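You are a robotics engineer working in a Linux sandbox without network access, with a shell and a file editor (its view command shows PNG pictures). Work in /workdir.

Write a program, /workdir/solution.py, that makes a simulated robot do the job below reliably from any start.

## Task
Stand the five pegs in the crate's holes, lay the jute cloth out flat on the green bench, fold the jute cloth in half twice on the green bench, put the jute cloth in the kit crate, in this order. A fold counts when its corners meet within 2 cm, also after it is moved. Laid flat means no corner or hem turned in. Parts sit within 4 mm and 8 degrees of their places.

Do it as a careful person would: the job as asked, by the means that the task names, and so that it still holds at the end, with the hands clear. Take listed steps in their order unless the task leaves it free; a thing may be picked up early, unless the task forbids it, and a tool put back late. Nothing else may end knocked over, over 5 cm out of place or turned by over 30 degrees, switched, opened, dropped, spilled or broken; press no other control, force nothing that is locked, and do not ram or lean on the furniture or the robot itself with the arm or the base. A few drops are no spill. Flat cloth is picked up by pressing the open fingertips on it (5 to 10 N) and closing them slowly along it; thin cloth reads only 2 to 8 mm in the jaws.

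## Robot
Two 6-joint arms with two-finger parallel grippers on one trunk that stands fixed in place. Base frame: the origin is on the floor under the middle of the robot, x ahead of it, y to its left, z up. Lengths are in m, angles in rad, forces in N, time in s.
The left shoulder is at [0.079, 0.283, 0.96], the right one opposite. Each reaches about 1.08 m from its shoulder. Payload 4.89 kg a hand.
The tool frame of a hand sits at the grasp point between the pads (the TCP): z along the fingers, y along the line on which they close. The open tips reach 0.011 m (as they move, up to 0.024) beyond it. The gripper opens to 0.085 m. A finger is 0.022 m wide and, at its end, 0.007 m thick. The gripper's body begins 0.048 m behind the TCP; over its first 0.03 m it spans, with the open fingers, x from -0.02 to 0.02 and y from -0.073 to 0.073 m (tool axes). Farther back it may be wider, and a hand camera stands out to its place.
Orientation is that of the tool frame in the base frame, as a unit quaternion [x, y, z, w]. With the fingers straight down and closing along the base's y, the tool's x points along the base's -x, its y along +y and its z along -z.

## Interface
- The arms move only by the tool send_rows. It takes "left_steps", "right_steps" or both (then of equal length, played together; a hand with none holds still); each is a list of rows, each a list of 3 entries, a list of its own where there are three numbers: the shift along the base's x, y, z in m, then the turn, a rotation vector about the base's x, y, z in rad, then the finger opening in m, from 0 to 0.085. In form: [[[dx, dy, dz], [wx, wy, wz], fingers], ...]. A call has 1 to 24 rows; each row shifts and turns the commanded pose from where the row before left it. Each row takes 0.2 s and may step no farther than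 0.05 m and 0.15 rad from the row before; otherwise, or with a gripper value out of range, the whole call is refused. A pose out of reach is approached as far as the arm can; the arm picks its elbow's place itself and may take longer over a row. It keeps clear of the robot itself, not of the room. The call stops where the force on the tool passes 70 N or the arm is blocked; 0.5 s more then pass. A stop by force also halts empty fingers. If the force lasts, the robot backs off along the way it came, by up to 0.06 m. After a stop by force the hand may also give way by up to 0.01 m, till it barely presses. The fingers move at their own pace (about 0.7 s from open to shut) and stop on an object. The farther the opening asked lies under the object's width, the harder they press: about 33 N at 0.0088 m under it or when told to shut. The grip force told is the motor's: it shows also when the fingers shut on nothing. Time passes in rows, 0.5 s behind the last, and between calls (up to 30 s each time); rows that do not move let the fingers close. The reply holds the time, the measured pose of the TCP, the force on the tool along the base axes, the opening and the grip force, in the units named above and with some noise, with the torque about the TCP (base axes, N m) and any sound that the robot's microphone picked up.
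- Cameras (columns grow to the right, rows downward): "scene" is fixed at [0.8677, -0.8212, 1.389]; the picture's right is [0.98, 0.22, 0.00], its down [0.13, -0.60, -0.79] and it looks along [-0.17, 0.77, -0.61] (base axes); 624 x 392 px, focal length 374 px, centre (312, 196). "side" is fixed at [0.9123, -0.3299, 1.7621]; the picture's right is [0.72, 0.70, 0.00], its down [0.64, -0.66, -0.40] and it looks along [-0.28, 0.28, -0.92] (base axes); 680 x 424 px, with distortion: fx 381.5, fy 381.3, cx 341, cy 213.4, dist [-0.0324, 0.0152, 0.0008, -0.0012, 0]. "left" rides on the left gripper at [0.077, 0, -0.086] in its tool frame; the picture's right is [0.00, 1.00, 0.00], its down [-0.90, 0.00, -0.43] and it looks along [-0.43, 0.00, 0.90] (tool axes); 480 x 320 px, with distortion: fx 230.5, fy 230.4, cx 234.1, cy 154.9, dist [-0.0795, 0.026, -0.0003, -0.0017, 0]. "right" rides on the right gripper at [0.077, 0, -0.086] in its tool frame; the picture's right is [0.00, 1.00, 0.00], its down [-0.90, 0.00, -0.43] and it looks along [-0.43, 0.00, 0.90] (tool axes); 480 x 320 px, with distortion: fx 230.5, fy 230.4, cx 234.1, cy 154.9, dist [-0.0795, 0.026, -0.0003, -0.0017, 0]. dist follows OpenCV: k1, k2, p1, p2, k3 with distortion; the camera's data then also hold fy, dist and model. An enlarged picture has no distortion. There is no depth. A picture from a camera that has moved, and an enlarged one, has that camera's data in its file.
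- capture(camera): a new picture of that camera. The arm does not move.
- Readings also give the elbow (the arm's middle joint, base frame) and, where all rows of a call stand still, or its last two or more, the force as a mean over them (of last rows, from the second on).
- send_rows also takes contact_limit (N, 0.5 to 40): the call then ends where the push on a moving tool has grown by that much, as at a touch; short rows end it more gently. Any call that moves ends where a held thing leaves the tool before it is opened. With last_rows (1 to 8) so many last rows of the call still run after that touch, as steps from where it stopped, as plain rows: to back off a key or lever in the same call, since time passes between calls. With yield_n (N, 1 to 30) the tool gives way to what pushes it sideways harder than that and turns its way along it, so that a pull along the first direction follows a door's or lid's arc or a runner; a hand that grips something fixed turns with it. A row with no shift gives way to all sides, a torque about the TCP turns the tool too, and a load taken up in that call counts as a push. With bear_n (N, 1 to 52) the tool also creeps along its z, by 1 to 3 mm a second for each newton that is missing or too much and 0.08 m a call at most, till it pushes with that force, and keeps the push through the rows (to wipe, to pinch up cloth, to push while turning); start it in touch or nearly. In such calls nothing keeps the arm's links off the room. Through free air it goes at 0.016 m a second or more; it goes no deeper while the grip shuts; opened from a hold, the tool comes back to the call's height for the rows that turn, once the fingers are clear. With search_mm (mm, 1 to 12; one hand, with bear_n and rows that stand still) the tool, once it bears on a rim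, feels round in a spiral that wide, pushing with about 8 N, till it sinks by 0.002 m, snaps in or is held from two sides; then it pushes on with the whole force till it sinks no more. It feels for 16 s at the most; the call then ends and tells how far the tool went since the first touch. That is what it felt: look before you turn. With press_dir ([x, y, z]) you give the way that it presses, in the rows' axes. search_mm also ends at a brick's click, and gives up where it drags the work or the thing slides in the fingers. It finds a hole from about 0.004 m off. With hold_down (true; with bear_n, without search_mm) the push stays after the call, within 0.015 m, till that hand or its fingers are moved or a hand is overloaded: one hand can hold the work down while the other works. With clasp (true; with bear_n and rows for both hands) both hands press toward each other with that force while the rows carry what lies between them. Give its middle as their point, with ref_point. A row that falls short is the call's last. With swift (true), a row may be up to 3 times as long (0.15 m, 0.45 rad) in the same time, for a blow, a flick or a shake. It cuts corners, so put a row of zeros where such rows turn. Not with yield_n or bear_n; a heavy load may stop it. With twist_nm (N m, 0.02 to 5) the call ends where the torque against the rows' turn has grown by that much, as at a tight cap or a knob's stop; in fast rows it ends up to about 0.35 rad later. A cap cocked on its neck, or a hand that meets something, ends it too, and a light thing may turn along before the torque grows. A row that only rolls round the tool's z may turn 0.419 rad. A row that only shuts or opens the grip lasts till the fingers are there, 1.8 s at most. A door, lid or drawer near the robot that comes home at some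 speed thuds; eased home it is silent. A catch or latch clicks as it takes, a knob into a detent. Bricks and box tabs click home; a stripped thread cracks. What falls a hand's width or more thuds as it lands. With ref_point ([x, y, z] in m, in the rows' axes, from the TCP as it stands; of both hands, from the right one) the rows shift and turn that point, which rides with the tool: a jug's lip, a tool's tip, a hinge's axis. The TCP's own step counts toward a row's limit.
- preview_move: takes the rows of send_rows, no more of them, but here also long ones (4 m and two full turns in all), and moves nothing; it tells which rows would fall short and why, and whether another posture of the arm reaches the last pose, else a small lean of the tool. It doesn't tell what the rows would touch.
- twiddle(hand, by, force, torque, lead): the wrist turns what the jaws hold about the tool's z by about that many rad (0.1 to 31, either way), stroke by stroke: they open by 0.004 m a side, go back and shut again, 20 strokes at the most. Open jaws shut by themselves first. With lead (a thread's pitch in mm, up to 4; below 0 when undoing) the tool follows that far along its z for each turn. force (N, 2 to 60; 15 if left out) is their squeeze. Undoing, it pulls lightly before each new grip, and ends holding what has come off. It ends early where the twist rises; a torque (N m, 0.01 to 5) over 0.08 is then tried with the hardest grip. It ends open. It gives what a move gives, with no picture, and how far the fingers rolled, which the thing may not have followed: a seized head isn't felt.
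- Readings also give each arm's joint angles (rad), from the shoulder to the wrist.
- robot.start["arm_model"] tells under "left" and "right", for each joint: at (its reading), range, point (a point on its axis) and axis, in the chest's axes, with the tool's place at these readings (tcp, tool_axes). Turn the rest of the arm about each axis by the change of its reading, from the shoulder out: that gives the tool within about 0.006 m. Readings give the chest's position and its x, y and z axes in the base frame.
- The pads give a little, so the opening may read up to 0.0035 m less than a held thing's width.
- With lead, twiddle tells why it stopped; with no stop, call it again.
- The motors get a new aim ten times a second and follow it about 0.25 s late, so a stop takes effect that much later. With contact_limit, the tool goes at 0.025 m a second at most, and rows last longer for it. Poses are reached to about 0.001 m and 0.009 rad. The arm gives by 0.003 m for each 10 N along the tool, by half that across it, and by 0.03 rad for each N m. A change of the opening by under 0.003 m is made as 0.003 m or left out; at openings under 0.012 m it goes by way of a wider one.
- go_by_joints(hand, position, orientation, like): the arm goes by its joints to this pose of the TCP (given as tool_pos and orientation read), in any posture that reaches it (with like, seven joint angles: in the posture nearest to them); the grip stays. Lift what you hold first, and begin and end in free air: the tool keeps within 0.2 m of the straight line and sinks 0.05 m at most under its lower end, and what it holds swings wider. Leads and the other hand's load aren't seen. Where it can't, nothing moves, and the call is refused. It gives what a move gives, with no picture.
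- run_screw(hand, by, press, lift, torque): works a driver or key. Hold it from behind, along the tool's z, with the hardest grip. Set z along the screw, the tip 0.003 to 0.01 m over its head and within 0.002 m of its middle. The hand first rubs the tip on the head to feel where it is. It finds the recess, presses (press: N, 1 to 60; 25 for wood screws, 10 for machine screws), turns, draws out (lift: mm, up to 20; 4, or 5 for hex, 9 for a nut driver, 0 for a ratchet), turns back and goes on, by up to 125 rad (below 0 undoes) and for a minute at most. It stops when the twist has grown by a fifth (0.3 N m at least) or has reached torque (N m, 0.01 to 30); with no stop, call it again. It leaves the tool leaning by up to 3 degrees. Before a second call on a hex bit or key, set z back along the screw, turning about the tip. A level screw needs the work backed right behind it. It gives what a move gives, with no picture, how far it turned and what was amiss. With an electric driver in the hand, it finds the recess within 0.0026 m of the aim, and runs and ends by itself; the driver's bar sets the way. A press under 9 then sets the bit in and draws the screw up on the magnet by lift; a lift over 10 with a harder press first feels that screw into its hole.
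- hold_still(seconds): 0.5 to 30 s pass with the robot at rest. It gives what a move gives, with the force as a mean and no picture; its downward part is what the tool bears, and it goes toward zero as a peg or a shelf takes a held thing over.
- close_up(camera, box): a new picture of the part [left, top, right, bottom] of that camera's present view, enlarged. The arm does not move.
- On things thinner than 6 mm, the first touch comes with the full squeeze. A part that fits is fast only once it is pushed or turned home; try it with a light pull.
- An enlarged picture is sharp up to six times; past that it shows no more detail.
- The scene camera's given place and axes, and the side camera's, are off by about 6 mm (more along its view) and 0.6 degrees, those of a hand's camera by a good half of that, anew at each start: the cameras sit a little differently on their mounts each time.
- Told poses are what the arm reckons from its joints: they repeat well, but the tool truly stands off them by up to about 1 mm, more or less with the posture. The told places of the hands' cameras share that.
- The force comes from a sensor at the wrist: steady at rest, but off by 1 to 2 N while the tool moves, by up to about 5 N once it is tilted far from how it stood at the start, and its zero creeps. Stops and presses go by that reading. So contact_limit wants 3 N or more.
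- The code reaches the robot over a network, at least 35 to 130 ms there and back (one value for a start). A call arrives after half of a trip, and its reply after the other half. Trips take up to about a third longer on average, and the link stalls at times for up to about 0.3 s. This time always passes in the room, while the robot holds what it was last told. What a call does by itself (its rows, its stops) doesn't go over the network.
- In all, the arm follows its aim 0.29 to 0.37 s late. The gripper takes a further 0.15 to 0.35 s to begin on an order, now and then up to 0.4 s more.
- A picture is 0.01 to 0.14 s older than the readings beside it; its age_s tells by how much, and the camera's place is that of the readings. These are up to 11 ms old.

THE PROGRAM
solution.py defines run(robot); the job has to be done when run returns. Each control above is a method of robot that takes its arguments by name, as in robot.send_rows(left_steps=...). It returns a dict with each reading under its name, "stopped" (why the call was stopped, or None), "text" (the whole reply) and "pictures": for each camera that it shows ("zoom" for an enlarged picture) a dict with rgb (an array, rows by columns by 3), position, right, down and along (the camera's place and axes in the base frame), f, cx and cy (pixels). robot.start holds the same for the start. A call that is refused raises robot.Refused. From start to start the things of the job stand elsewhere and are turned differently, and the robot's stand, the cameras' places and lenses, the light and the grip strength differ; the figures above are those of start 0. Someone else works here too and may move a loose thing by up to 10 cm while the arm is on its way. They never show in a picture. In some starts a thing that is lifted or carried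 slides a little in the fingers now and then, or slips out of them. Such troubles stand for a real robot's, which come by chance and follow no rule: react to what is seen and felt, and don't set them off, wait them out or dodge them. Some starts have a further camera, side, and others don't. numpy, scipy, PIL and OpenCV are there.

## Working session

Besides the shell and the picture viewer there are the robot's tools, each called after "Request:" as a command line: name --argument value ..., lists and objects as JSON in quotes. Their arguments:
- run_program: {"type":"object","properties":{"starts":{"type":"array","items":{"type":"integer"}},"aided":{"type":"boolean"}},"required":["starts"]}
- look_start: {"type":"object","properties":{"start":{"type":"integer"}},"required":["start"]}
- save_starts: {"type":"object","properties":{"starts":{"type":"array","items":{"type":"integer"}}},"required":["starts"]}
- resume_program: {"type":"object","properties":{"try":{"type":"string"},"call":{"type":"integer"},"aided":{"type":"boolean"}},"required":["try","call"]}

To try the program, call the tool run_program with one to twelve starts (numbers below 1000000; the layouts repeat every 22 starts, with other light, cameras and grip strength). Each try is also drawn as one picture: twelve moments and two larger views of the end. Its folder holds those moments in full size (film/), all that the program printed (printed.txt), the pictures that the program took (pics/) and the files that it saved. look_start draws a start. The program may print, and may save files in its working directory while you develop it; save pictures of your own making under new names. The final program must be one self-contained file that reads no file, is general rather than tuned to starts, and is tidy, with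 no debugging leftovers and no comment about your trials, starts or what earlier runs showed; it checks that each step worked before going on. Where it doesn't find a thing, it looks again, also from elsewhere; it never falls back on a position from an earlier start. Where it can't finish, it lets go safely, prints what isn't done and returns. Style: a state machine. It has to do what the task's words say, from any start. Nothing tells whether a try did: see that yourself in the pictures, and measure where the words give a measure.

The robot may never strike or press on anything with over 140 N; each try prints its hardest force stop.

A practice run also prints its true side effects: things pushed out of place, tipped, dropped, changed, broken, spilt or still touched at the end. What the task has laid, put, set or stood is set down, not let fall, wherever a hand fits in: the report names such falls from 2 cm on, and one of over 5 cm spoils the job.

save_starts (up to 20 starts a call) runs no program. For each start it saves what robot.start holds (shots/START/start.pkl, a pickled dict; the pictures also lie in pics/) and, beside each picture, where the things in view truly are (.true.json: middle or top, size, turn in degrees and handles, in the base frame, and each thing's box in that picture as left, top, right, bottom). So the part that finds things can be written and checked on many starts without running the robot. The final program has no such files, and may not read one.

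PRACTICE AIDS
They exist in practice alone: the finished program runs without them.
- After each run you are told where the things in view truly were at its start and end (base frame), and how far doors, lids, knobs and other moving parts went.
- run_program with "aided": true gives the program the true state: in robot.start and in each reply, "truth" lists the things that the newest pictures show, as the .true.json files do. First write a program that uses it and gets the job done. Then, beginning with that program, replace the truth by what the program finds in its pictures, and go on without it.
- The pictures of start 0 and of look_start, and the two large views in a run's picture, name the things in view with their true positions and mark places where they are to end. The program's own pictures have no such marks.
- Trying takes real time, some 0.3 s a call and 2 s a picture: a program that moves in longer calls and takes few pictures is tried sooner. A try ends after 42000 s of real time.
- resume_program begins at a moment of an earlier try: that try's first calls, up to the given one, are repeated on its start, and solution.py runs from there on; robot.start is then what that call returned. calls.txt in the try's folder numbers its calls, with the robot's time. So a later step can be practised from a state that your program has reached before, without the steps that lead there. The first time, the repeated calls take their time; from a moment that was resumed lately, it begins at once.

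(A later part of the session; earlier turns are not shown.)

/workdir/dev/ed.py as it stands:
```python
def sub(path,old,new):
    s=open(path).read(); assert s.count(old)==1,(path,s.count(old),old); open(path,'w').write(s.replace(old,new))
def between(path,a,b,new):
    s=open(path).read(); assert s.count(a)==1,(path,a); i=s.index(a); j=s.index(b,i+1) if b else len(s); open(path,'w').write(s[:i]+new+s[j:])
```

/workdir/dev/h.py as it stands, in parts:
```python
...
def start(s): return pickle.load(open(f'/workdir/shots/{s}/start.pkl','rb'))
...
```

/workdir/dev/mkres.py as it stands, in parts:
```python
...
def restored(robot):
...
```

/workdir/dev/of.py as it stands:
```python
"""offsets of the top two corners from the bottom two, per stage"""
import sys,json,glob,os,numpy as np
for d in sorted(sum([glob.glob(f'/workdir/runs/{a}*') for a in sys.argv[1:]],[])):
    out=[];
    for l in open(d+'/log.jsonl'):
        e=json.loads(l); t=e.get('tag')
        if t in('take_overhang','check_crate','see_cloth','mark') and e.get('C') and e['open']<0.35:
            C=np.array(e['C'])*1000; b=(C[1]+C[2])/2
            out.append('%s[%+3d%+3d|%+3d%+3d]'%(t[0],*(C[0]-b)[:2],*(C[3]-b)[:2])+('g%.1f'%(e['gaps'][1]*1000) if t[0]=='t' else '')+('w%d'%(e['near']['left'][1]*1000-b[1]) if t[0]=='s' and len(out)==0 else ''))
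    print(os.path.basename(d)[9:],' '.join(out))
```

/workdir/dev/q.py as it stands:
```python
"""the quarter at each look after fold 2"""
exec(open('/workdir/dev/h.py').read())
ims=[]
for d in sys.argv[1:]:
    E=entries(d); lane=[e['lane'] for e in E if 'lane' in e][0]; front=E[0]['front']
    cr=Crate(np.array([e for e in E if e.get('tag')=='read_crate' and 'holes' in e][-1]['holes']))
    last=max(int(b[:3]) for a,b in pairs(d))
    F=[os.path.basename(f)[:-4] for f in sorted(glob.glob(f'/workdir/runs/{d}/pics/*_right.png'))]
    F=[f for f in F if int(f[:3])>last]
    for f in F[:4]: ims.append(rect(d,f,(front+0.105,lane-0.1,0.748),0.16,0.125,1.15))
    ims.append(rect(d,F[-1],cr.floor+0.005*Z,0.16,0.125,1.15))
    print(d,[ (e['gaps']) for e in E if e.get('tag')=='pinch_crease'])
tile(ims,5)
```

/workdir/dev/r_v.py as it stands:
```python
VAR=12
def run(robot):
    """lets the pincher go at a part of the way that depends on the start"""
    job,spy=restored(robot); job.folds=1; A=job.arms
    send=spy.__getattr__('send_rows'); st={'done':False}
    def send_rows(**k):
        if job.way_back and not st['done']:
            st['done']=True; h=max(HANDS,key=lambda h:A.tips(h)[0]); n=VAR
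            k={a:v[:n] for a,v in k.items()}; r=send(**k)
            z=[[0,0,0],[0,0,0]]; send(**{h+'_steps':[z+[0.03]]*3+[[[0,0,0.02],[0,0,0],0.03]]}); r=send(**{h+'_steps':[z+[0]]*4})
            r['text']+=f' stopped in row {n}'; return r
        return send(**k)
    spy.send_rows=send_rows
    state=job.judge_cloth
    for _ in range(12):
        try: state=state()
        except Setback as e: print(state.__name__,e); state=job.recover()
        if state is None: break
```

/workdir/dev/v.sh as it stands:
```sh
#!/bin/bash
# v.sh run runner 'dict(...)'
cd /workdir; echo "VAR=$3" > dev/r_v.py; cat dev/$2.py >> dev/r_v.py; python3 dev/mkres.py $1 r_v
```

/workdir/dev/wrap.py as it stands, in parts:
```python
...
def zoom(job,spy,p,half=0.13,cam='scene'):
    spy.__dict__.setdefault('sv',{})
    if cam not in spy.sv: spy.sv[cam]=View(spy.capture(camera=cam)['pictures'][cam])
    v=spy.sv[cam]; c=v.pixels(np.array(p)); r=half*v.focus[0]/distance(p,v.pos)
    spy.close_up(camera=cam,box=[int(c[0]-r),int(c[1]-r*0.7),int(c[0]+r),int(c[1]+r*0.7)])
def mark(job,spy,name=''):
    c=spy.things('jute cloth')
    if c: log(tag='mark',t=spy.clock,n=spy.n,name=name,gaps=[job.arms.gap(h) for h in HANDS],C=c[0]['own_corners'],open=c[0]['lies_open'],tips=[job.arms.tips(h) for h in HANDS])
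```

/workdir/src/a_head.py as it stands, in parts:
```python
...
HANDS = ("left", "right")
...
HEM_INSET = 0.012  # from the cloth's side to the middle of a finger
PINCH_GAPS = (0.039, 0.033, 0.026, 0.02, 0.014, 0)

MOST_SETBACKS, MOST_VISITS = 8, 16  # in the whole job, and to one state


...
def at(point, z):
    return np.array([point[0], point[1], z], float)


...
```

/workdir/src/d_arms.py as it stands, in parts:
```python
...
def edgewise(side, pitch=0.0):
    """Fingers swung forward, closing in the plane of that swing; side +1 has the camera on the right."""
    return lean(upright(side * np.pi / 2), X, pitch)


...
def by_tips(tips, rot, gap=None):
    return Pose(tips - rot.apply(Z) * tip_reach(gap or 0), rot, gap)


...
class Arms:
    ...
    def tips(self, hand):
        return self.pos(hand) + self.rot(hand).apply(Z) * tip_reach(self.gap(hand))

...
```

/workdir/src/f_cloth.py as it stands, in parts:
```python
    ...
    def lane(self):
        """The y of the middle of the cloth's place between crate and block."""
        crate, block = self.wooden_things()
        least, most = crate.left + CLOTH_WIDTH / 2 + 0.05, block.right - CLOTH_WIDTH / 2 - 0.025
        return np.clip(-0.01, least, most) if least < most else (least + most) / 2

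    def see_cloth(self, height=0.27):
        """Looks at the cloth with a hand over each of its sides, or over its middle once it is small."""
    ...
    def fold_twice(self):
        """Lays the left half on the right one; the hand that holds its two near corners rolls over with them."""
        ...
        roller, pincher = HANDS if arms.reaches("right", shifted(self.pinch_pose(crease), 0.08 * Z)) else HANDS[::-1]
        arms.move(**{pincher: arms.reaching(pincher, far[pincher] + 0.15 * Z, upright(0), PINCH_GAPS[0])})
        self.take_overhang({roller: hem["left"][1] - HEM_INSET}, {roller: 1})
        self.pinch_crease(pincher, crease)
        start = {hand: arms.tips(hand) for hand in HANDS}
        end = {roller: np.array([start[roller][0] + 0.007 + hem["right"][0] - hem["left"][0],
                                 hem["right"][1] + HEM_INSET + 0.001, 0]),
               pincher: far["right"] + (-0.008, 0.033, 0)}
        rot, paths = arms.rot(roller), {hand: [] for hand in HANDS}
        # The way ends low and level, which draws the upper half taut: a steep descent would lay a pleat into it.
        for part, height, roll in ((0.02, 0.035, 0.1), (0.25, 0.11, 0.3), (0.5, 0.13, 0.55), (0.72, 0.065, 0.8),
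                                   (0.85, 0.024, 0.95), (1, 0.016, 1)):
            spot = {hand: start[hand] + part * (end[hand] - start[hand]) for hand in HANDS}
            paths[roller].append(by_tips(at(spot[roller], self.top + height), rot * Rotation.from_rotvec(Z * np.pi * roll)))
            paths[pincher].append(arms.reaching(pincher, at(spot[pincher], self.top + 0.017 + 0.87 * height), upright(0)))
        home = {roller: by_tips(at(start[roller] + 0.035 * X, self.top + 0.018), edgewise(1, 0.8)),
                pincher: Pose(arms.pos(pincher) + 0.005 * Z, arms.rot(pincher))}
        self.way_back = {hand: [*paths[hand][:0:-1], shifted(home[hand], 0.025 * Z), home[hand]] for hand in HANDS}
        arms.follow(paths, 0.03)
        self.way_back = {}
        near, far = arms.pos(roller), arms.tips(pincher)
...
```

```bash
cd /workdir; python3 dev/q.py 034_start68 034_start58 034_start82 034_start84; python3 dev/of.py 032; python3 dev/of.py 027; python3 dev/lg.py 034_start68 see_cloth take_overhang pinch_crease fold_twice | cut -c1-200 | tail -22
```

```text
034_start68 [[0.0041, 0.0024]]
034_start58 [[0.0085, 0.0022]]
034_start82 [[0.0087, 0.0029]]
034_start84 [[0.0101, 0.0039]]
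58 s[+318+46|+305+51]w229 s[+318+46|+305+51] s[+318+46|+305+51] s[+318+46|+305+51] s[+318+46|+305+51] s[+318+46|+305+51] s[+318+46|+305+51] s[+318+46|+305+51]
61 s[ +4 -5| +8 -7]w166 s[ +3 -5| +8 -7] s[ +6 -5| +9 -7] s[ +4 -6| +8 -8] t[ +3 -5| +7 -9]g4.9 c[+13 -5|+14 -9]
64 s[ -2 -2| -3 +0]w167 s[ -3 -1| -3 +1] s[ -1 -2| -3 +1] s[ -3 -2| -3 +0] t[ -2 -1| -3 +0]g5.9 c[ +3 +1| -1 -1]
67 s[ -1 +0| -3+14]w163 s[ +0 -2| -3+13] s[ +1 -3| -1+12] s[ -2 -3| -4+11] t[ -2 -4| -4+10]g4.3 c[ +3 -3| +0 +4]
68 
69 s[-10 -1| -2 +3]w171 s[-10 -1| -2 +3] s[ +0 -1| -1 +2] s[ -1 -1| -1 +1] t[ -1 +0| -1 +1]g4.3 c[ +3 +0| +1 +0]
70 s[ +1 +1| +4 +4]w176 s[ +0 +1| +4 +3] s[ +2 +1| +4 +3] s[ +1 +0| +4 +3] t[ +1 +1| +4 +2]g6.2 c[ +8 +3| +8 +2]
71 s[ -2 -9| -4 +6]w159 s[ -2 -9| -3 +5] s[ -2 -7| -4 +4] s[ -2-11| -4 +0] t[ -2-15| -4 -7]g4.6 c[ +2 -9| +0 -8]
73 s[-12 +1| -4 +4]w168 s[-12 +0| -4 +3] s[ -2 +0| -1 +4] s[ -4 +0| -3 +3] t[ -4 +1| -2 +3]g4.9 c[ +0 +3| -1 +3]
76 s[ -2 +0| -3 +2]w171 s[ -3 +0| -3 +2] s[ -1 +0| -2 +2] s[ -2 +0| -3 +2] t[ -2 +1| -2 +2]g5.7 c[ +4 +3| +2 +1]
77 s[ +3 -5| +4 -3]w166 s[ +2 -6| +3 -3] s[ +3 -5| +4 -3] s[ +2 -6| +4 -4] t[ +2 -6| +3 -4]g5.6 c[+10 -5| +9 -4]
78 s[ -2 -2| -3 +9]w165 s[ -2 -3| -3 +8] s[ +0 -4| +0 +7] s[ -1 -6| +0 +6] t[ -1-10| +0 +0]g4.0 c[ +5 -5| +2 -2]
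58 s[ +0 -4| -2 +7]w163 s[ -1 -4| -3 +7] s[ +1 -3| +0 +6] s[ -2 -3| +0+11] t[ -6 -3| -1+13]g4.4 c[+18 -5| +4+12]
59 s[ +4 -4| +5 +1]w172 s[ +6 -4| +6 +0] s[ +6 -4| +6 +0] s[ +6 -3| +6 +0] t[ +4 -3| +5 +0]g5.1 c[+10 -1|+10 +0]
60 s[ -2 -3| -3 +2]w170 s[ -4 -2| -3 +1] s[ -2 -2| -4 +0] s[ -3 -3| -4 +0] t[ -4 -3| -4 +0]g4.8 c[ +4 -2| +0 -1]
61 s[ +3 -7| +5 -1]w162 s[ +2-12| +4 -6] s[ +4-13| +7 -7] s[ +3-16| +6-13] t[ +3-19| +6-17]g4.6 c[+11-18|+12-18]
62 s[ +0 -1| +2 +1]w173 s[ -2 -3| +2 +0] s[ +0 -4| +3 +0] s[ +0 -3| +3 +0] t[ -1 -3| +2 +0]g5.6 c[ +7 -3| +8 -1]
63 s[ +0 -1| +0 +2]w171 s[ +0 -1| +0 +2] s[ +1 -1| +0 +2] s[ +0 -1| +0 +2] t[ -1 -1| +0 +1]g5.9 c[ +8 -2| +6 -2]
64 s[ -1 -2| -1 -1]w168 s[ -2 -2| -2 -1] s[ +0 -2| +0 -2] s[ -1 -3| -1 -2] t[ +0 -2| +0 -2]g5.9 c[ +4 +0| +2 -3]
65 s[ +2 -1| +4 +0]w173 s[ +0 -2| +3 -1] s[ +2 -1| +3 -1] s[ +2 -1| +3 -1] t[ +2 -1| +3 +0]g5.4 c[ +9 +0| +8 -1]
67 s[ -5 -8| -2 +4]w159 s[ -6 -9| -2 +2] s[ +0-11| +3 +2] s[ -3-13| +0 +0] t[ -3-16| +1 -5]g4.3 c[ +8-12| +7 -8]
72 s[ -2 -3| -1 +1]w169 s[ -4 -4| -1 +0] s[ -1 -4| +0 -1] s[ -2 -4| -1 +0] t[ -2 -4| -1 -1]g5.5 c[ +3 -1| +2 -1]
74 s[ -1 +0| -1 +1]w172 s[ -2 +0| -1 +0] s[ +0 -1| +0 +0] s[ -1 -1| -1 +0] t[ +0 -1| +0 +0]g6.0 c[ +5 +2| +3 +0]
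75 s[ +4 -3| +4 -4]w170 s[ +3 -3| +3 -3] s[ +6 -3| +5 -3] s[ +4 -3| +4 -4] t[ +5 -2| +5 -4]g5.9 c[ +9 +1| +9 -4]
 301.8 n190 take_overhang gaps [1.7 1.7] crate [ 820. -370.] -90.0
            C [[999, 168, 742], [995, -189, 741], [559, -181, 752], [563, 163, 751]] open 1.0
 320.2 n200 see_cloth gaps [85.3 85.3] crate [ 820. -370.] -90.0 near [ 609.8  170.3  609.5 -187. ] far [ 828.9  166.   830.9 -196. ] lane -0.01 area 76519
            C [[612, 169, 741], [613, -186, 741], [610, -184, 743], [612, 168, 745]] open 0.52
 332.1 n206 see_cloth gaps [85.3 85.3] crate [ 820. -370.] -90.0 near [ 567.9  170.1  565.8 -187.9] far [ 782.9  164.   782.9 -197. ] lane -0.01 area 73285
            C [[568, 168, 731], [568, -188, 734], [563, -186, 737], [565, 168, 739]] open 0.51
 341.5 n209 take_overhang gaps [38.8  2.4]
            C [[565, 167, 752], [568, -188, 734], [564, -186, 737], [564, 166, 753]] open 0.51
 347.7 n211 pinch_crease gaps [4.1 2.4]
            C [[564, 167, 752], [573, -185, 739], [569, -183, 742], [563, 165, 753]] open 0.5
 360.5 n215 fold_twice gaps [44.9 14.3] crate [ 820. -370.] -90.0
            C [[567, -196, 748], [571, -221, 737], [566, -219, 738], [564, -185, 746]] open 0.26
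 364.4 n217 see_cloth gaps [84.7 85.3] crate [ 820. -370.] -90.0 near [ 552.3  -47.2  569.7 -222.2] far [ 782.9  -38.   783.9 -226. ] lane -0.01 area 40022
            C [[567, -196, 748], [571, -221, 737], [566, -219, 738], [564, -185, 746]] open 0.26
 375.4 n222 see_cloth gaps [84.7 85.3] crate [ 820. -370.] -90.0 near [ 554.4  -46.1  568.4 -221.7] far [ 784.9  -42.   780.9 -230. ] lane -0.01 area 39945
            C [[566, -196, 748], [570, -221, 736], [565, -219, 737], [563, -184, 745]] open 0.27
 384.5 n227 see_cloth gaps [84.7 85.3] crate [ 820. -370.] -90.0 near [ 589.6  -44.1  601.2 -221.4] far [ 822.9  -41.   817.9 -222. ] lane -0.01 area 40413
            C [[602, -195, 748], [605, -220, 741], [601, -219, 742], [599, -184, 747]] open 0.27
 393.2 n232 see_cloth gaps [84.7 85.3] crate [ 820. -370.] -90.0 near [ 553.1  -45.4  565.6 -220.5] far [ 784.9  -41.   781.9 -199. ] lane -0.01 area 39069
            C [[564, -195, 747], [568, -220, 735], [563, -219, 738], [561, -184, 744]] open 0.27
 404.8 n237 take_overhang gaps [84.7  4.4] crate [ 820. -370.] -90.0
            C [[561, -198, 753], [566, -219, 749], [561, -217, 753], [559, -187, 754]] open 0.27
```

View /tmp/m.png

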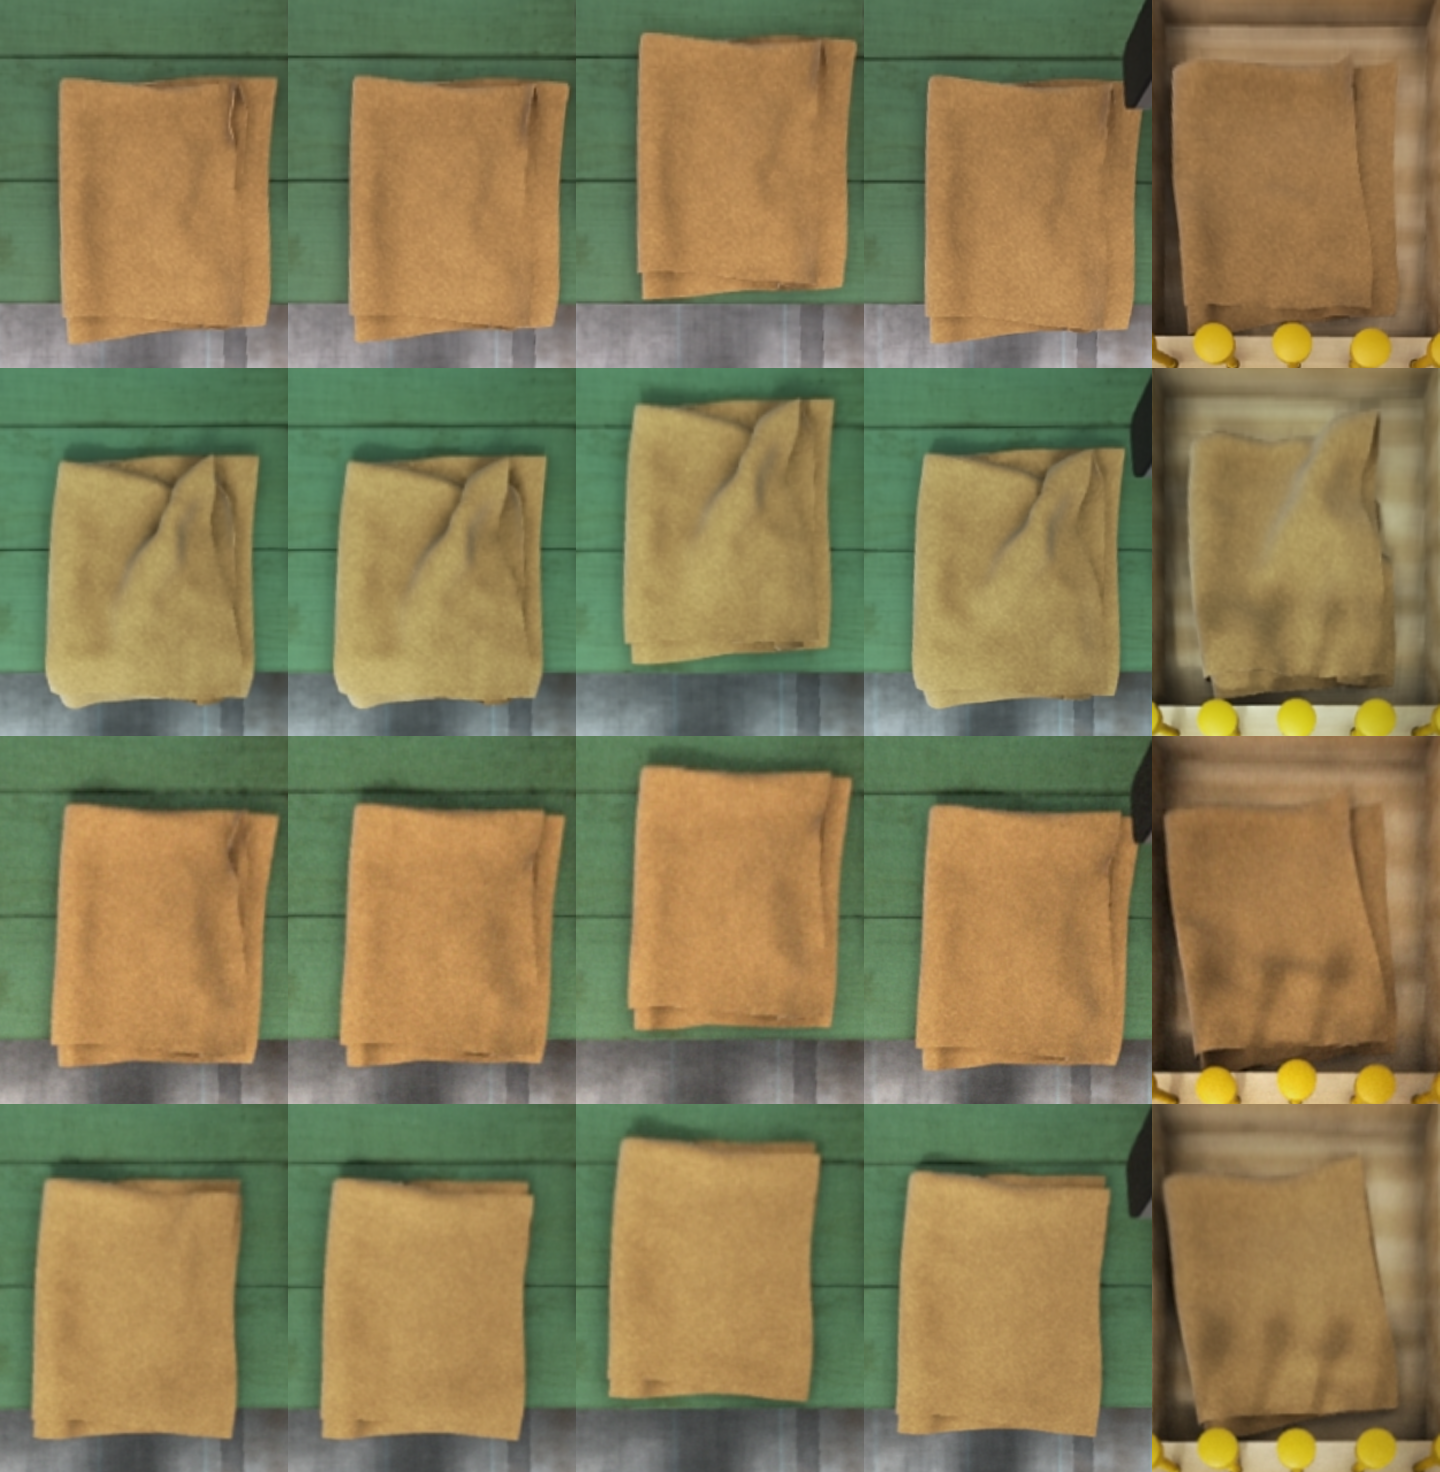

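```bash
cd /workdir; grep -n -A8 "for part, height, roll" src_bak_026/f_cloth.py; cat dev/r_f3.py; cat dev/mont.py; ls runs/034_start68/pics | grep -c side; sed -n 198,216p runs/034_start68/calls.txt | cut -c1-150
```

```text
181:        for part, height, roll in ((0.02, 0.035, 0.1), (0.25, 0.115, 0.3), (0.5, 0.14, 0.5), (0.75, 0.105, 0.7),
182-                                   (0.93, 0.045, 0.9), (1, None, 1)):
183-            tips = {hand: start[hand] + part * (end[hand] - start[hand]) for hand in HANDS}
184-            if height:
185-                tips[roller][2] = self.top + height + 0.015 * np.sin(np.pi * part)
186-                tips[pincher][2] = self.top + height
187-            paths[roller].append(by_tips(tips[roller], rot * Rotation.from_rotvec(Z * np.pi * roll)))
188-            paths[pincher].append(arms.reaching(pincher, tips[pincher], upright(0)))
189-        arms.follow(paths, 0.03)
def side_looks(job):
    A=job.arms; c=corner(job.cloth,X,-Y)
    A.move(right=A.reaching('right',c+(0,0,0.08),upright(0),FULL_GAP)); A.look('right')
    A.move(right=by_tips(at(c+(-0.05,0,0),job.top+0.1),pitched(X,0.75),FULL_GAP)); A.look('right')
def run(robot):
    job,spy=restored(robot); job.folds=2; A=job.arms
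    job.see_cloth(); c=corner(job.cloth,X,-Y); rot=upright(0)
    def P(dy,z): return by_tips(at(c+(-0.012,dy,0),job.top+z),rot,0)
    A.follow({'right':[P(0.035,0.08),P(0.035,0.025),P(0.018,0.018),P(0.008,0.008)]},(0.045,0.03,0.01,0.006))
    A.follow({'right':[Pose()]*12},bear_n=12)
    A.follow({'right':[Pose(A.pos('right')+0.06*Z)]},0.01)
    job.see_cloth(); side_looks(job)
import sys,cv2,numpy as np,os
out=sys.argv[1]; cols=int(sys.argv[2]); fs=sys.argv[3:]
ims=[cv2.imread(f) for f in fs]
H=max(i.shape[0] for i in ims); W=max(i.shape[1] for i in ims)
res=[]
for f,i in zip(fs,ims):
    c=np.zeros((H,W,3),np.uint8); c[:i.shape[0],:i.shape[1]]=i
    cv2.putText(c,os.path.basename(f)[:-4],(3,14),0,0.5,(0,0,255),1); res.append(c)
while len(res)%cols: res.append(np.zeros_like(res[0]))
cv2.imwrite(out,np.vstack([np.hstack(res[i:i+cols]) for i in range(0,len(res),cols)]))
2
198 320.2 s send_rows
199 320.3 s capture
200 320.4 s capture
201 324.4 s send_rows
202 327.3 s send_rows
203 328.7 s send_rows
204 332.1 s send_rows
205 332.1 s capture
206 332.2 s capture
207 333.9 s send_rows
208 339.5 s send_rows
209 341.5 s send_rows
210 343.5 s send_rows
211 347.7 s send_rows
212 353.3 s send_rows
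213 354.4 s send_rows
214 358.1 s send_rows
215 360.5 s send_rows
216 364.4 s send_rows
```

```bash
cd /workdir; cat > /tmp/e.py <<'EOF'
import sys; sys.path.insert(0,'dev')
from ed import *
between('src/f_cloth.py','        # The way ends low and level','            spot = {hand: start','        for part, height, roll in FOLD_ARC:\n')
sub('src/a_head.py','''PINCH_GAPS = (0.039, 0.033, 0.026, 0.02, 0.014, 0)
''','''PINCH_GAPS = (0.039, 0.033, 0.026, 0.02, 0.014, 0)
# The second fold: the part of the way gone, the height, and the part of its half turn that the near hand has rolled.
FOLD_ARC = ((0.02, 0.035, 0.1), (0.25, 0.11, 0.3), (0.5, 0.13, 0.55), (0.72, 0.065, 0.8), (0.85, 0.024, 0.95), (1, 0.016, 1))
''')
EOF
python3 /tmp/e.py
cat > dev/r_f4.py <<'EOF'
def run(robot):
    globals().update(VAR.get('g',{}))
    job,spy=restored(robot); job.folds=1; A=job.arms
    job.overhang_hem=lambda: job.see_cloth(0.2)
    follow=A.follow
    def fol(paths,*a,**k):
        if job.way_back and VAR.get('z'):
            for leg in range(len(paths['left'])):
                follow({h:[p[leg]] for h,p in paths.items()},*a,**k)
                zoom(job,spy,(job.front+0.05,job.lane()-0.03,job.top+0.05),0.22); mark(job,spy,str(leg))
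            return
        return follow(paths,*a,**k)
    A.follow=fol
    job.fold_twice()
    if VAR.get('z'): zoom(job,spy,(job.front+0.05,job.lane()-0.1,job.top),0.14)
    job.see_cloth()
EOF
dev/v.sh 034_start68 r_f4 'dict(z=1)'
```

```text
(no output)
```

Request:
resume_program --try "034_start68" --call 206 --aided true

```text
start 68: the program ran to its end; ended at 369 s after 26 calls; force stops 0; side effects: none; picture: runs/035_start68/film.png
truly, at the start (base frame, m): ground peg middle [0.718, 0.284, 0.798], turned -72.0 degrees; ground peg middle [0.737, 0.34, 0.798], turned -72.0 degrees; ground peg middle [0.786, 0.306, 0.798], turned -72.0 degrees; ground peg middle [0.806, 0.363, 0.798], turned -72.0 degrees; ground peg middle [0.855, 0.328, 0.798], turned -72.0 degrees; jute cloth middle [0.778, -0.016, 0.744], its own corners [[0.634, 0.144, 0.741], [0.635, -0.2, 0.742], [0.666, -0.099, 0.742], [0.775, 0.054, 0.743]], 55% lying open; green bench top [0.86, -0.01, 0.74], turned -90.0 degrees; kit crate top [0.839, -0.37, 0.745], turned -90.0 degrees; peg block middle [0.779, 0.332, 0.757], turned -72.0 degrees; kit crate middle [0.82, -0.37, 0.76], turned -90.0 degrees
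truly, at the end (base frame, m): ground peg middle [0.676, -0.466, 0.798], turned 111.0 degrees; ground peg middle [0.678, -0.37, 0.798], turned 115.0 degrees; ground peg middle [0.677, -0.417, 0.798], turned 116.0 degrees; ground peg middle [0.678, -0.274, 0.798], turned 111.0 degrees; ground peg middle [0.678, -0.322, 0.798], turned 103.0 degrees; jute cloth middle [0.675, -0.106, 0.745], its own corners [[0.566, -0.186, 0.748], [0.57, -0.183, 0.739], [0.566, -0.18, 0.739], [0.565, -0.183, 0.74]], 25% lying open; green bench top [0.86, -0.01, 0.74], turned -90.0 degrees; kit crate top [0.839, -0.37, 0.745], turned -90.0 degrees; peg block middle [0.779, 0.332, 0.757], turned -72.0 degrees; kit crate middle [0.82, -0.37, 0.76], turned -90.0 degrees
```

```bash
cd /workdir; python3 dev/lg.py 035_start68 mark see_cloth | cut -c1-200; python3 dev/mont.py /tmp/m.png 3 runs/035_start68/pics/*zoom.png; python3 -c "
import cv2;i=cv2.imread('/tmp/m.png');print(i.shape);cv2.imwrite('/tmp/m.png',cv2.resize(i,None,fx=1500/i.shape[1],fy=1500/i.shape[1],interpolation=cv2.INTER_AREA))"
```

```text
 333.4 n  3 see_cloth gaps [85.3 85.3] crate [ 820. -370.] -90.0 near [ 567.9  170.   565.9 -187. ] far [ 782.9  163.   782.9 -197. ] lane -0.01 area 73270
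            C [[568, 168, 731], [568, -188, 734], [563, -186, 737], [565, 168, 739]] open 0.51
 351.2 n 11 mark gaps [9.5 2.4] 0 tips [768.3 128.7 780.6 583.9 151.  765. ]
            C [[566, 160, 777], [572, -185, 739], [569, -183, 742], [564, 158, 778]] open 0.49
 353.1 n 13 mark gaps [9.5 2.4] 1 tips [770.6  59.6 851.6 586.   74.7 849.3]
            C [[569, 81, 866], [572, -185, 739], [569, -183, 742], [567, 79, 865]] open 0.39
 355.2 n 15 mark gaps [9.5 2.4] 2 tips [772.1 -14.8 868.4 587.2  -7.8 868.8]
            C [[572, -9, 888], [572, -185, 739], [569, -183, 742], [569, -9, 884]] open 0.31
 357.3 n 17 mark gaps [9.5 2.4] 3 tips [773.3 -80.6 812.  588.2 -80.2 804. ]
            C [[572, -90, 820], [572, -185, 739], [569, -183, 742], [568, -85, 816]] open 0.29
 358.9 n 19 mark gaps [9.5 2.4] 4 tips [ 774.6 -119.   775.9  589.4 -124.6  762.3]
            C [[571, -137, 773], [572, -185, 739], [569, -183, 742], [569, -129, 772]] open 0.28
 360.1 n 21 mark gaps [9.5 2.4] 5 tips [ 774.8 -164.4  770.2  588.9 -173.5  754. ]
            C [[570, -186, 763], [571, -183, 739], [568, -181, 741], [568, -178, 763]] open 0.25
 369.2 n 26 see_cloth gaps [85.3 85.3] crate [ 820. -370.] -90.0 near [ 564.6  -15.3  567.1 -189.3] far [ 795.9  -29.   783.9 -200. ] lane -0.01 area 38457
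            C [[566, -186, 748], [570, -183, 739], [566, -180, 739], [565, -183, 740]] open 0.25
(1176, 1872, 3)
```

View /tmp/m.png

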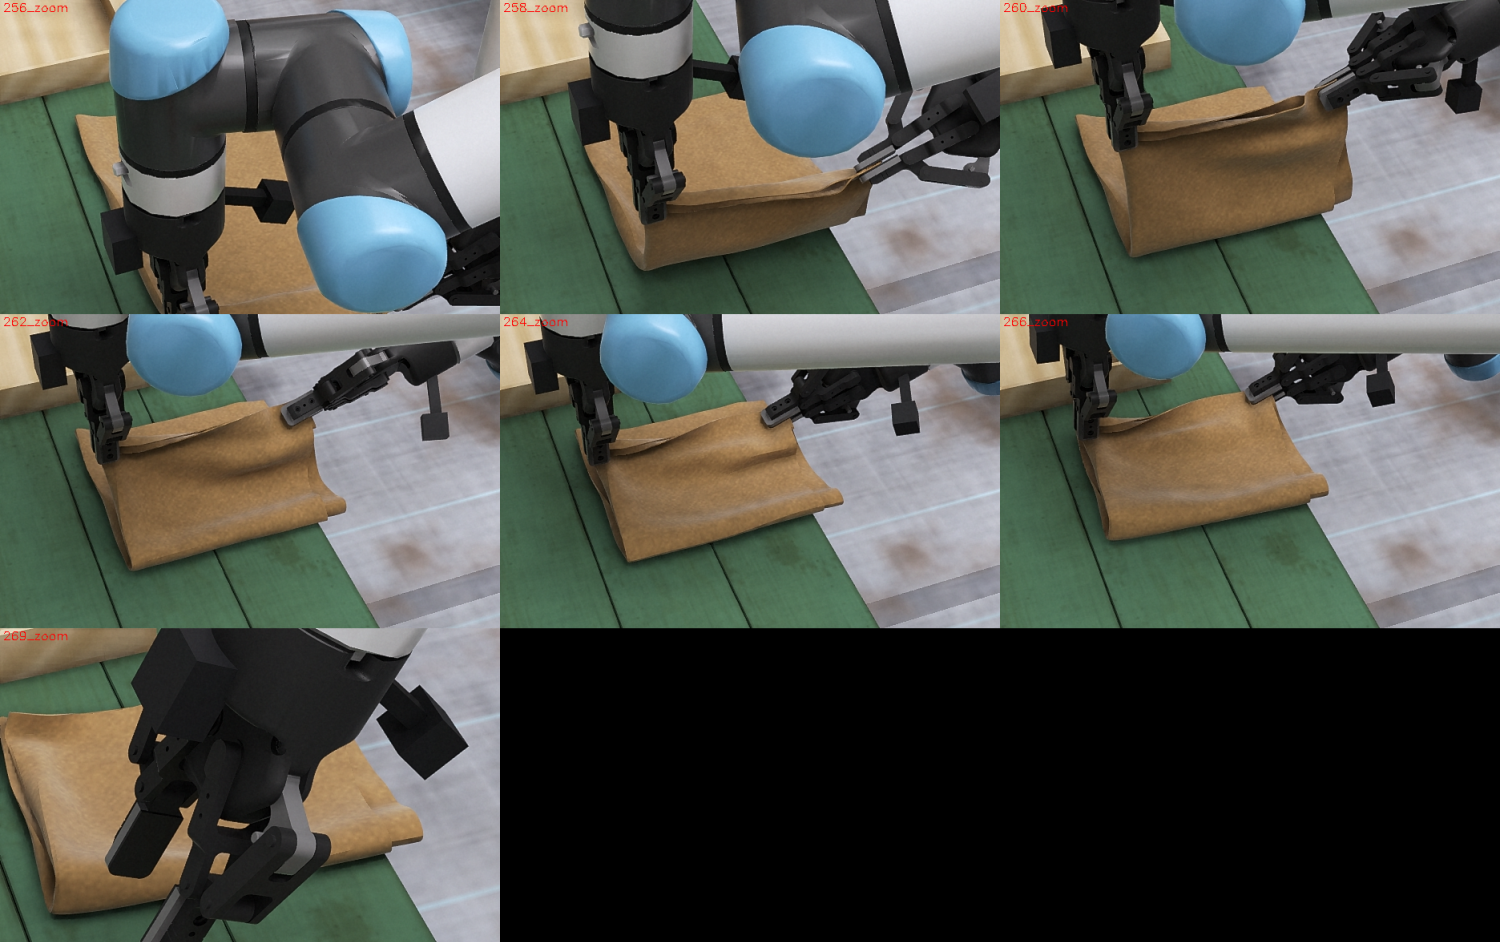

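```bash
cd /workdir; cat > dev/r_z.py <<'EOF'
def run(robot):
    job,spy=restored(robot); A=job.arms
    for cam in VAR:
        zoom(job,spy,A.tips('right')+(0.04,0.05,-0.01),0.11,cam)
    mark(job,spy)
EOF
dev/v.sh 034_start68 r_z '["scene"]'; ls runs/034_start*/pics/000_side.png
```

```text
runs/034_start58/pics/000_side.png
runs/034_start61/pics/000_side.png
runs/034_start67/pics/000_side.png
runs/034_start68/pics/000_side.png
runs/034_start71/pics/000_side.png
runs/034_start78/pics/000_side.png
runs/034_start79/pics/000_side.png
runs/034_start80/pics/000_side.png
runs/034_start81/pics/000_side.png
runs/034_start82/pics/000_side.png
runs/034_start83/pics/000_side.png
runs/034_start84/pics/000_side.png
```

Request:
resume_program --try "034_start68" --call 212 --aided true

```text
start 68: the program ran to its end; ended at 354 s after 2 calls; force stops 0; side effects: jute cover is still touched; picture: runs/036_start68/film.png
truly, at the start (base frame, m): ground peg middle [0.718, 0.284, 0.798], turned -72.0 degrees; ground peg middle [0.737, 0.34, 0.798], turned -72.0 degrees; ground peg middle [0.786, 0.306, 0.798], turned -72.0 degrees; ground peg middle [0.806, 0.363, 0.798], turned -72.0 degrees; ground peg middle [0.855, 0.328, 0.798], turned -72.0 degrees; jute cloth middle [0.778, -0.016, 0.744], its own corners [[0.634, 0.144, 0.741], [0.635, -0.2, 0.742], [0.666, -0.099, 0.742], [0.775, 0.054, 0.743]], 55% lying open; green bench top [0.86, -0.01, 0.74], turned -90.0 degrees; kit crate top [0.839, -0.37, 0.745], turned -90.0 degrees; peg block middle [0.779, 0.332, 0.757], turned -72.0 degrees; kit crate middle [0.82, -0.37, 0.76], turned -90.0 degrees
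truly, at the end (base frame, m): ground peg middle [0.676, -0.466, 0.798], turned 111.0 degrees; ground peg middle [0.678, -0.37, 0.798], turned 115.0 degrees; ground peg middle [0.677, -0.417, 0.798], turned 116.0 degrees; ground peg middle [0.678, -0.274, 0.798], turned 111.0 degrees; ground peg middle [0.678, -0.322, 0.798], turned 103.0 degrees; jute cloth middle [0.673, -0.083, 0.748], its own corners [[0.57, -0.136, 0.768], [0.572, -0.185, 0.739], [0.569, -0.183, 0.742], [0.568, -0.129, 0.766]], 28% lying open; green bench top [0.86, -0.01, 0.74], turned -90.0 degrees; kit crate top [0.839, -0.37, 0.745], turned -90.0 degrees; kit crate middle [0.82, -0.37, 0.76], turned -90.0 degrees
```

Request:
resume_program --try "034_start68" --call 213 --aided true

```text
start 68: the program ran to its end; ended at 355 s after 2 calls; force stops 0; side effects: jute cover is still touched; picture: runs/037_start68/film.png
truly, at the start (base frame, m): ground peg middle [0.718, 0.284, 0.798], turned -72.0 degrees; ground peg middle [0.737, 0.34, 0.798], turned -72.0 degrees; ground peg middle [0.786, 0.306, 0.798], turned -72.0 degrees; ground peg middle [0.806, 0.363, 0.798], turned -72.0 degrees; ground peg middle [0.855, 0.328, 0.798], turned -72.0 degrees; jute cloth middle [0.778, -0.016, 0.744], its own corners [[0.634, 0.144, 0.741], [0.635, -0.2, 0.742], [0.666, -0.099, 0.742], [0.775, 0.054, 0.743]], 55% lying open; green bench top [0.86, -0.01, 0.74], turned -90.0 degrees; kit crate top [0.839, -0.37, 0.745], turned -90.0 degrees; peg block middle [0.779, 0.332, 0.757], turned -72.0 degrees; kit crate middle [0.82, -0.37, 0.76], turned -90.0 degrees
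truly, at the end (base frame, m): ground peg middle [0.676, -0.466, 0.798], turned 111.0 degrees; ground peg middle [0.678, -0.37, 0.798], turned 115.0 degrees; ground peg middle [0.677, -0.417, 0.798], turned 116.0 degrees; ground peg middle [0.678, -0.274, 0.798], turned 111.0 degrees; ground peg middle [0.678, -0.322, 0.798], turned 103.0 degrees; jute cloth middle [0.673, -0.124, 0.747], its own corners [[0.57, -0.187, 0.759], [0.574, -0.221, 0.739], [0.57, -0.219, 0.741], [0.568, -0.179, 0.759]], 27% lying open; green bench top [0.86, -0.01, 0.74], turned -90.0 degrees; kit crate top [0.839, -0.37, 0.745], turned -90.0 degrees; kit crate middle [0.82, -0.37, 0.76], turned -90.0 degrees
```

```bash
cd /workdir; python3 dev/mont.py /tmp/m.png 2 runs/036_start68/pics/*zoom.png runs/037_start68/pics/*zoom.png
```

```text
(no output)
```

View /tmp/m.png

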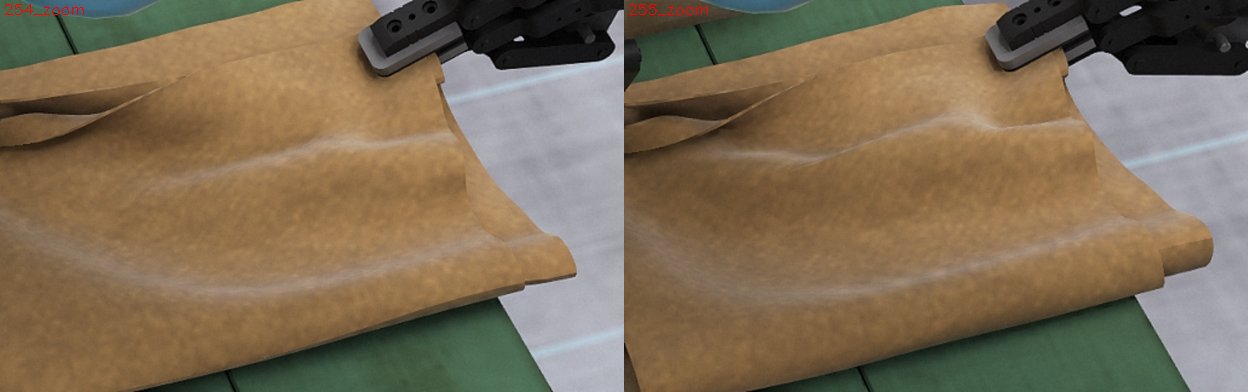

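```bash
cd /workdir; cat > /tmp/e.py <<'EOF'
import sys; sys.path.insert(0,'dev')
from ed import *
between('src/f_cloth.py','        rot, paths = arms.rot(roller)','            paths[pincher].append','''        paths = {hand: [] for hand in HANDS}
        for part, height, roll, pitch in FOLD_ARC:
            spot = {hand: start[hand] + part * (end[hand] - start[hand]) for hand in HANDS}
            rot = edgewise(1, pitch) * Rotation.from_rotvec(Z * np.pi * roll)
            paths[roller].append(by_tips(at(spot[roller], self.top + height), rot))
''')
between('src/a_head.py','# The second fold:','\nMOST_SET','''# The second fold: the part of the way gone, and the near hand's height, part of its half roll, and pitch.
FOLD_ARC = ((0.02, 0.035, 0.1, 1.25), (0.25, 0.115, 0.33, 1.5), (0.5, 0.15, 0.52, 1.57), (0.75, 0.12, 0.7, 1.55),
            (0.93, 0.06, 0.9, 1.4), (1, 0.016, 1, 1.2))
''')
EOF
python3 /tmp/e.py; dev/v.sh 034_start68 r_f4 'dict(z=1)'
```

```text
(no output)
```

Request:
resume_program --try "034_start68" --call 206 --aided true

```text
start 68: the program ran to its end; ended at 369 s after 26 calls; force stops 0; side effects: none; picture: runs/038_start68/film.png
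truly, at the start (base frame, m): ground peg middle [0.718, 0.284, 0.798], turned -72.0 degrees; ground peg middle [0.737, 0.34, 0.798], turned -72.0 degrees; ground peg middle [0.786, 0.306, 0.798], turned -72.0 degrees; ground peg middle [0.806, 0.363, 0.798], turned -72.0 degrees; ground peg middle [0.855, 0.328, 0.798], turned -72.0 degrees; jute cloth middle [0.778, -0.016, 0.744], its own corners [[0.634, 0.144, 0.741], [0.635, -0.2, 0.742], [0.666, -0.099, 0.742], [0.775, 0.054, 0.743]], 55% lying open; green bench top [0.86, -0.01, 0.74], turned -90.0 degrees; kit crate top [0.839, -0.37, 0.745], turned -90.0 degrees; peg block middle [0.779, 0.332, 0.757], turned -72.0 degrees; kit crate middle [0.82, -0.37, 0.76], turned -90.0 degrees
truly, at the end (base frame, m): ground peg middle [0.676, -0.466, 0.798], turned 111.0 degrees; ground peg middle [0.678, -0.37, 0.798], turned 115.0 degrees; ground peg middle [0.677, -0.417, 0.798], turned 116.0 degrees; ground peg middle [0.678, -0.274, 0.798], turned 111.0 degrees; ground peg middle [0.678, -0.322, 0.798], turned 103.0 degrees; jute cloth middle [0.675, -0.104, 0.745], its own corners [[0.567, -0.187, 0.746], [0.57, -0.18, 0.737], [0.566, -0.178, 0.737], [0.567, -0.185, 0.737]], 26% lying open; green bench top [0.86, -0.01, 0.74], turned -90.0 degrees; kit crate top [0.839, -0.37, 0.745], turned -90.0 degrees; peg block middle [0.779, 0.332, 0.757], turned -72.0 degrees; kit crate middle [0.82, -0.37, 0.76], turned -90.0 degrees
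```

```bash
cd /workdir; ls runs | tail -4; cat > dev/zm.sh <<'EOF'
#!/bin/bash
# zm.sh run cols : montage of zooms
cd /workdir; python3 dev/mont.py /tmp/m.png ${2:-3} runs/$1/pics/*zoom.png; python3 -c "
import cv2;i=cv2.imread('/tmp/m.png');s=min(1,1500/i.shape[1]);cv2.imwrite('/tmp/m.png',cv2.resize(i,None,fx=s,fy=s,interpolation=cv2.INTER_AREA))"
EOF
chmod +x dev/zm.sh; python3 dev/lg.py 038_start68 mark see_cloth odd | cut -c1-200; dev/zm.sh 038_start68
```

```text
035_start68
036_start68
037_start68
038_start68
 333.4 n  3 see_cloth gaps [85.3 85.3] crate [ 820. -370.] -90.0 near [ 567.9  170.1  565.8 -187.9] far [ 782.9  163.   782.9 -197. ] lane -0.01 area 73407
            C [[568, 168, 731], [568, -188, 734], [563, -186, 737], [565, 168, 739]] open 0.51
 350.7 n 11 mark gaps [9.2 2.4] 0 tips [769.2 129.  780.5 584.4 151.7 766. ]
            C [[565, 161, 776], [572, -185, 738], [568, -183, 741], [564, 158, 777]] open 0.49
 353.0 n 13 mark gaps [9.2 2.4] 1 tips [771.1  60.2 856.3 584.6  74.7 853.7]
            C [[565, 80, 864], [571, -183, 738], [567, -181, 741], [562, 78, 862]] open 0.39
 354.8 n 15 mark gaps [9.2 2.4] 2 tips [773.4 -14.4 885.9 587.1  -8.7 888.1]
            C [[567, -9, 899], [570, -181, 738], [567, -178, 740], [564, -9, 895]] open 0.29
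 356.8 n 17 mark gaps [9.2 2.4] 3 tips [773.2 -89.1 859.8 589.1 -91.  858. ]
            C [[568, -97, 868], [570, -181, 738], [567, -178, 740], [566, -95, 863]] open 0.27
 358.7 n 19 mark gaps [9.2 2.4] 4 tips [ 774.2 -142.8  807.6  589.4 -151.9  798.5]
            C [[570, -163, 807], [570, -181, 738], [567, -178, 740], [567, -156, 804]] open 0.26
 360.1 n 21 mark gaps [9.2 2.4] 5 tips [ 774.6 -164.1  769.1  589.8 -174.5  754.5]
            C [[571, -187, 763], [570, -180, 738], [567, -178, 740], [568, -179, 763]] open 0.25
 369.3 n 26 see_cloth gaps [85.3 84.7] crate [ 820. -370.] -90.0 near [ 564.7  -14.3  568.1 -189.3] far [ 791.9  -21.   782.9 -198. ] lane -0.01 area 38795
            C [[567, -187, 746], [570, -180, 737], [566, -178, 737], [567, -185, 737]] open 0.26
```

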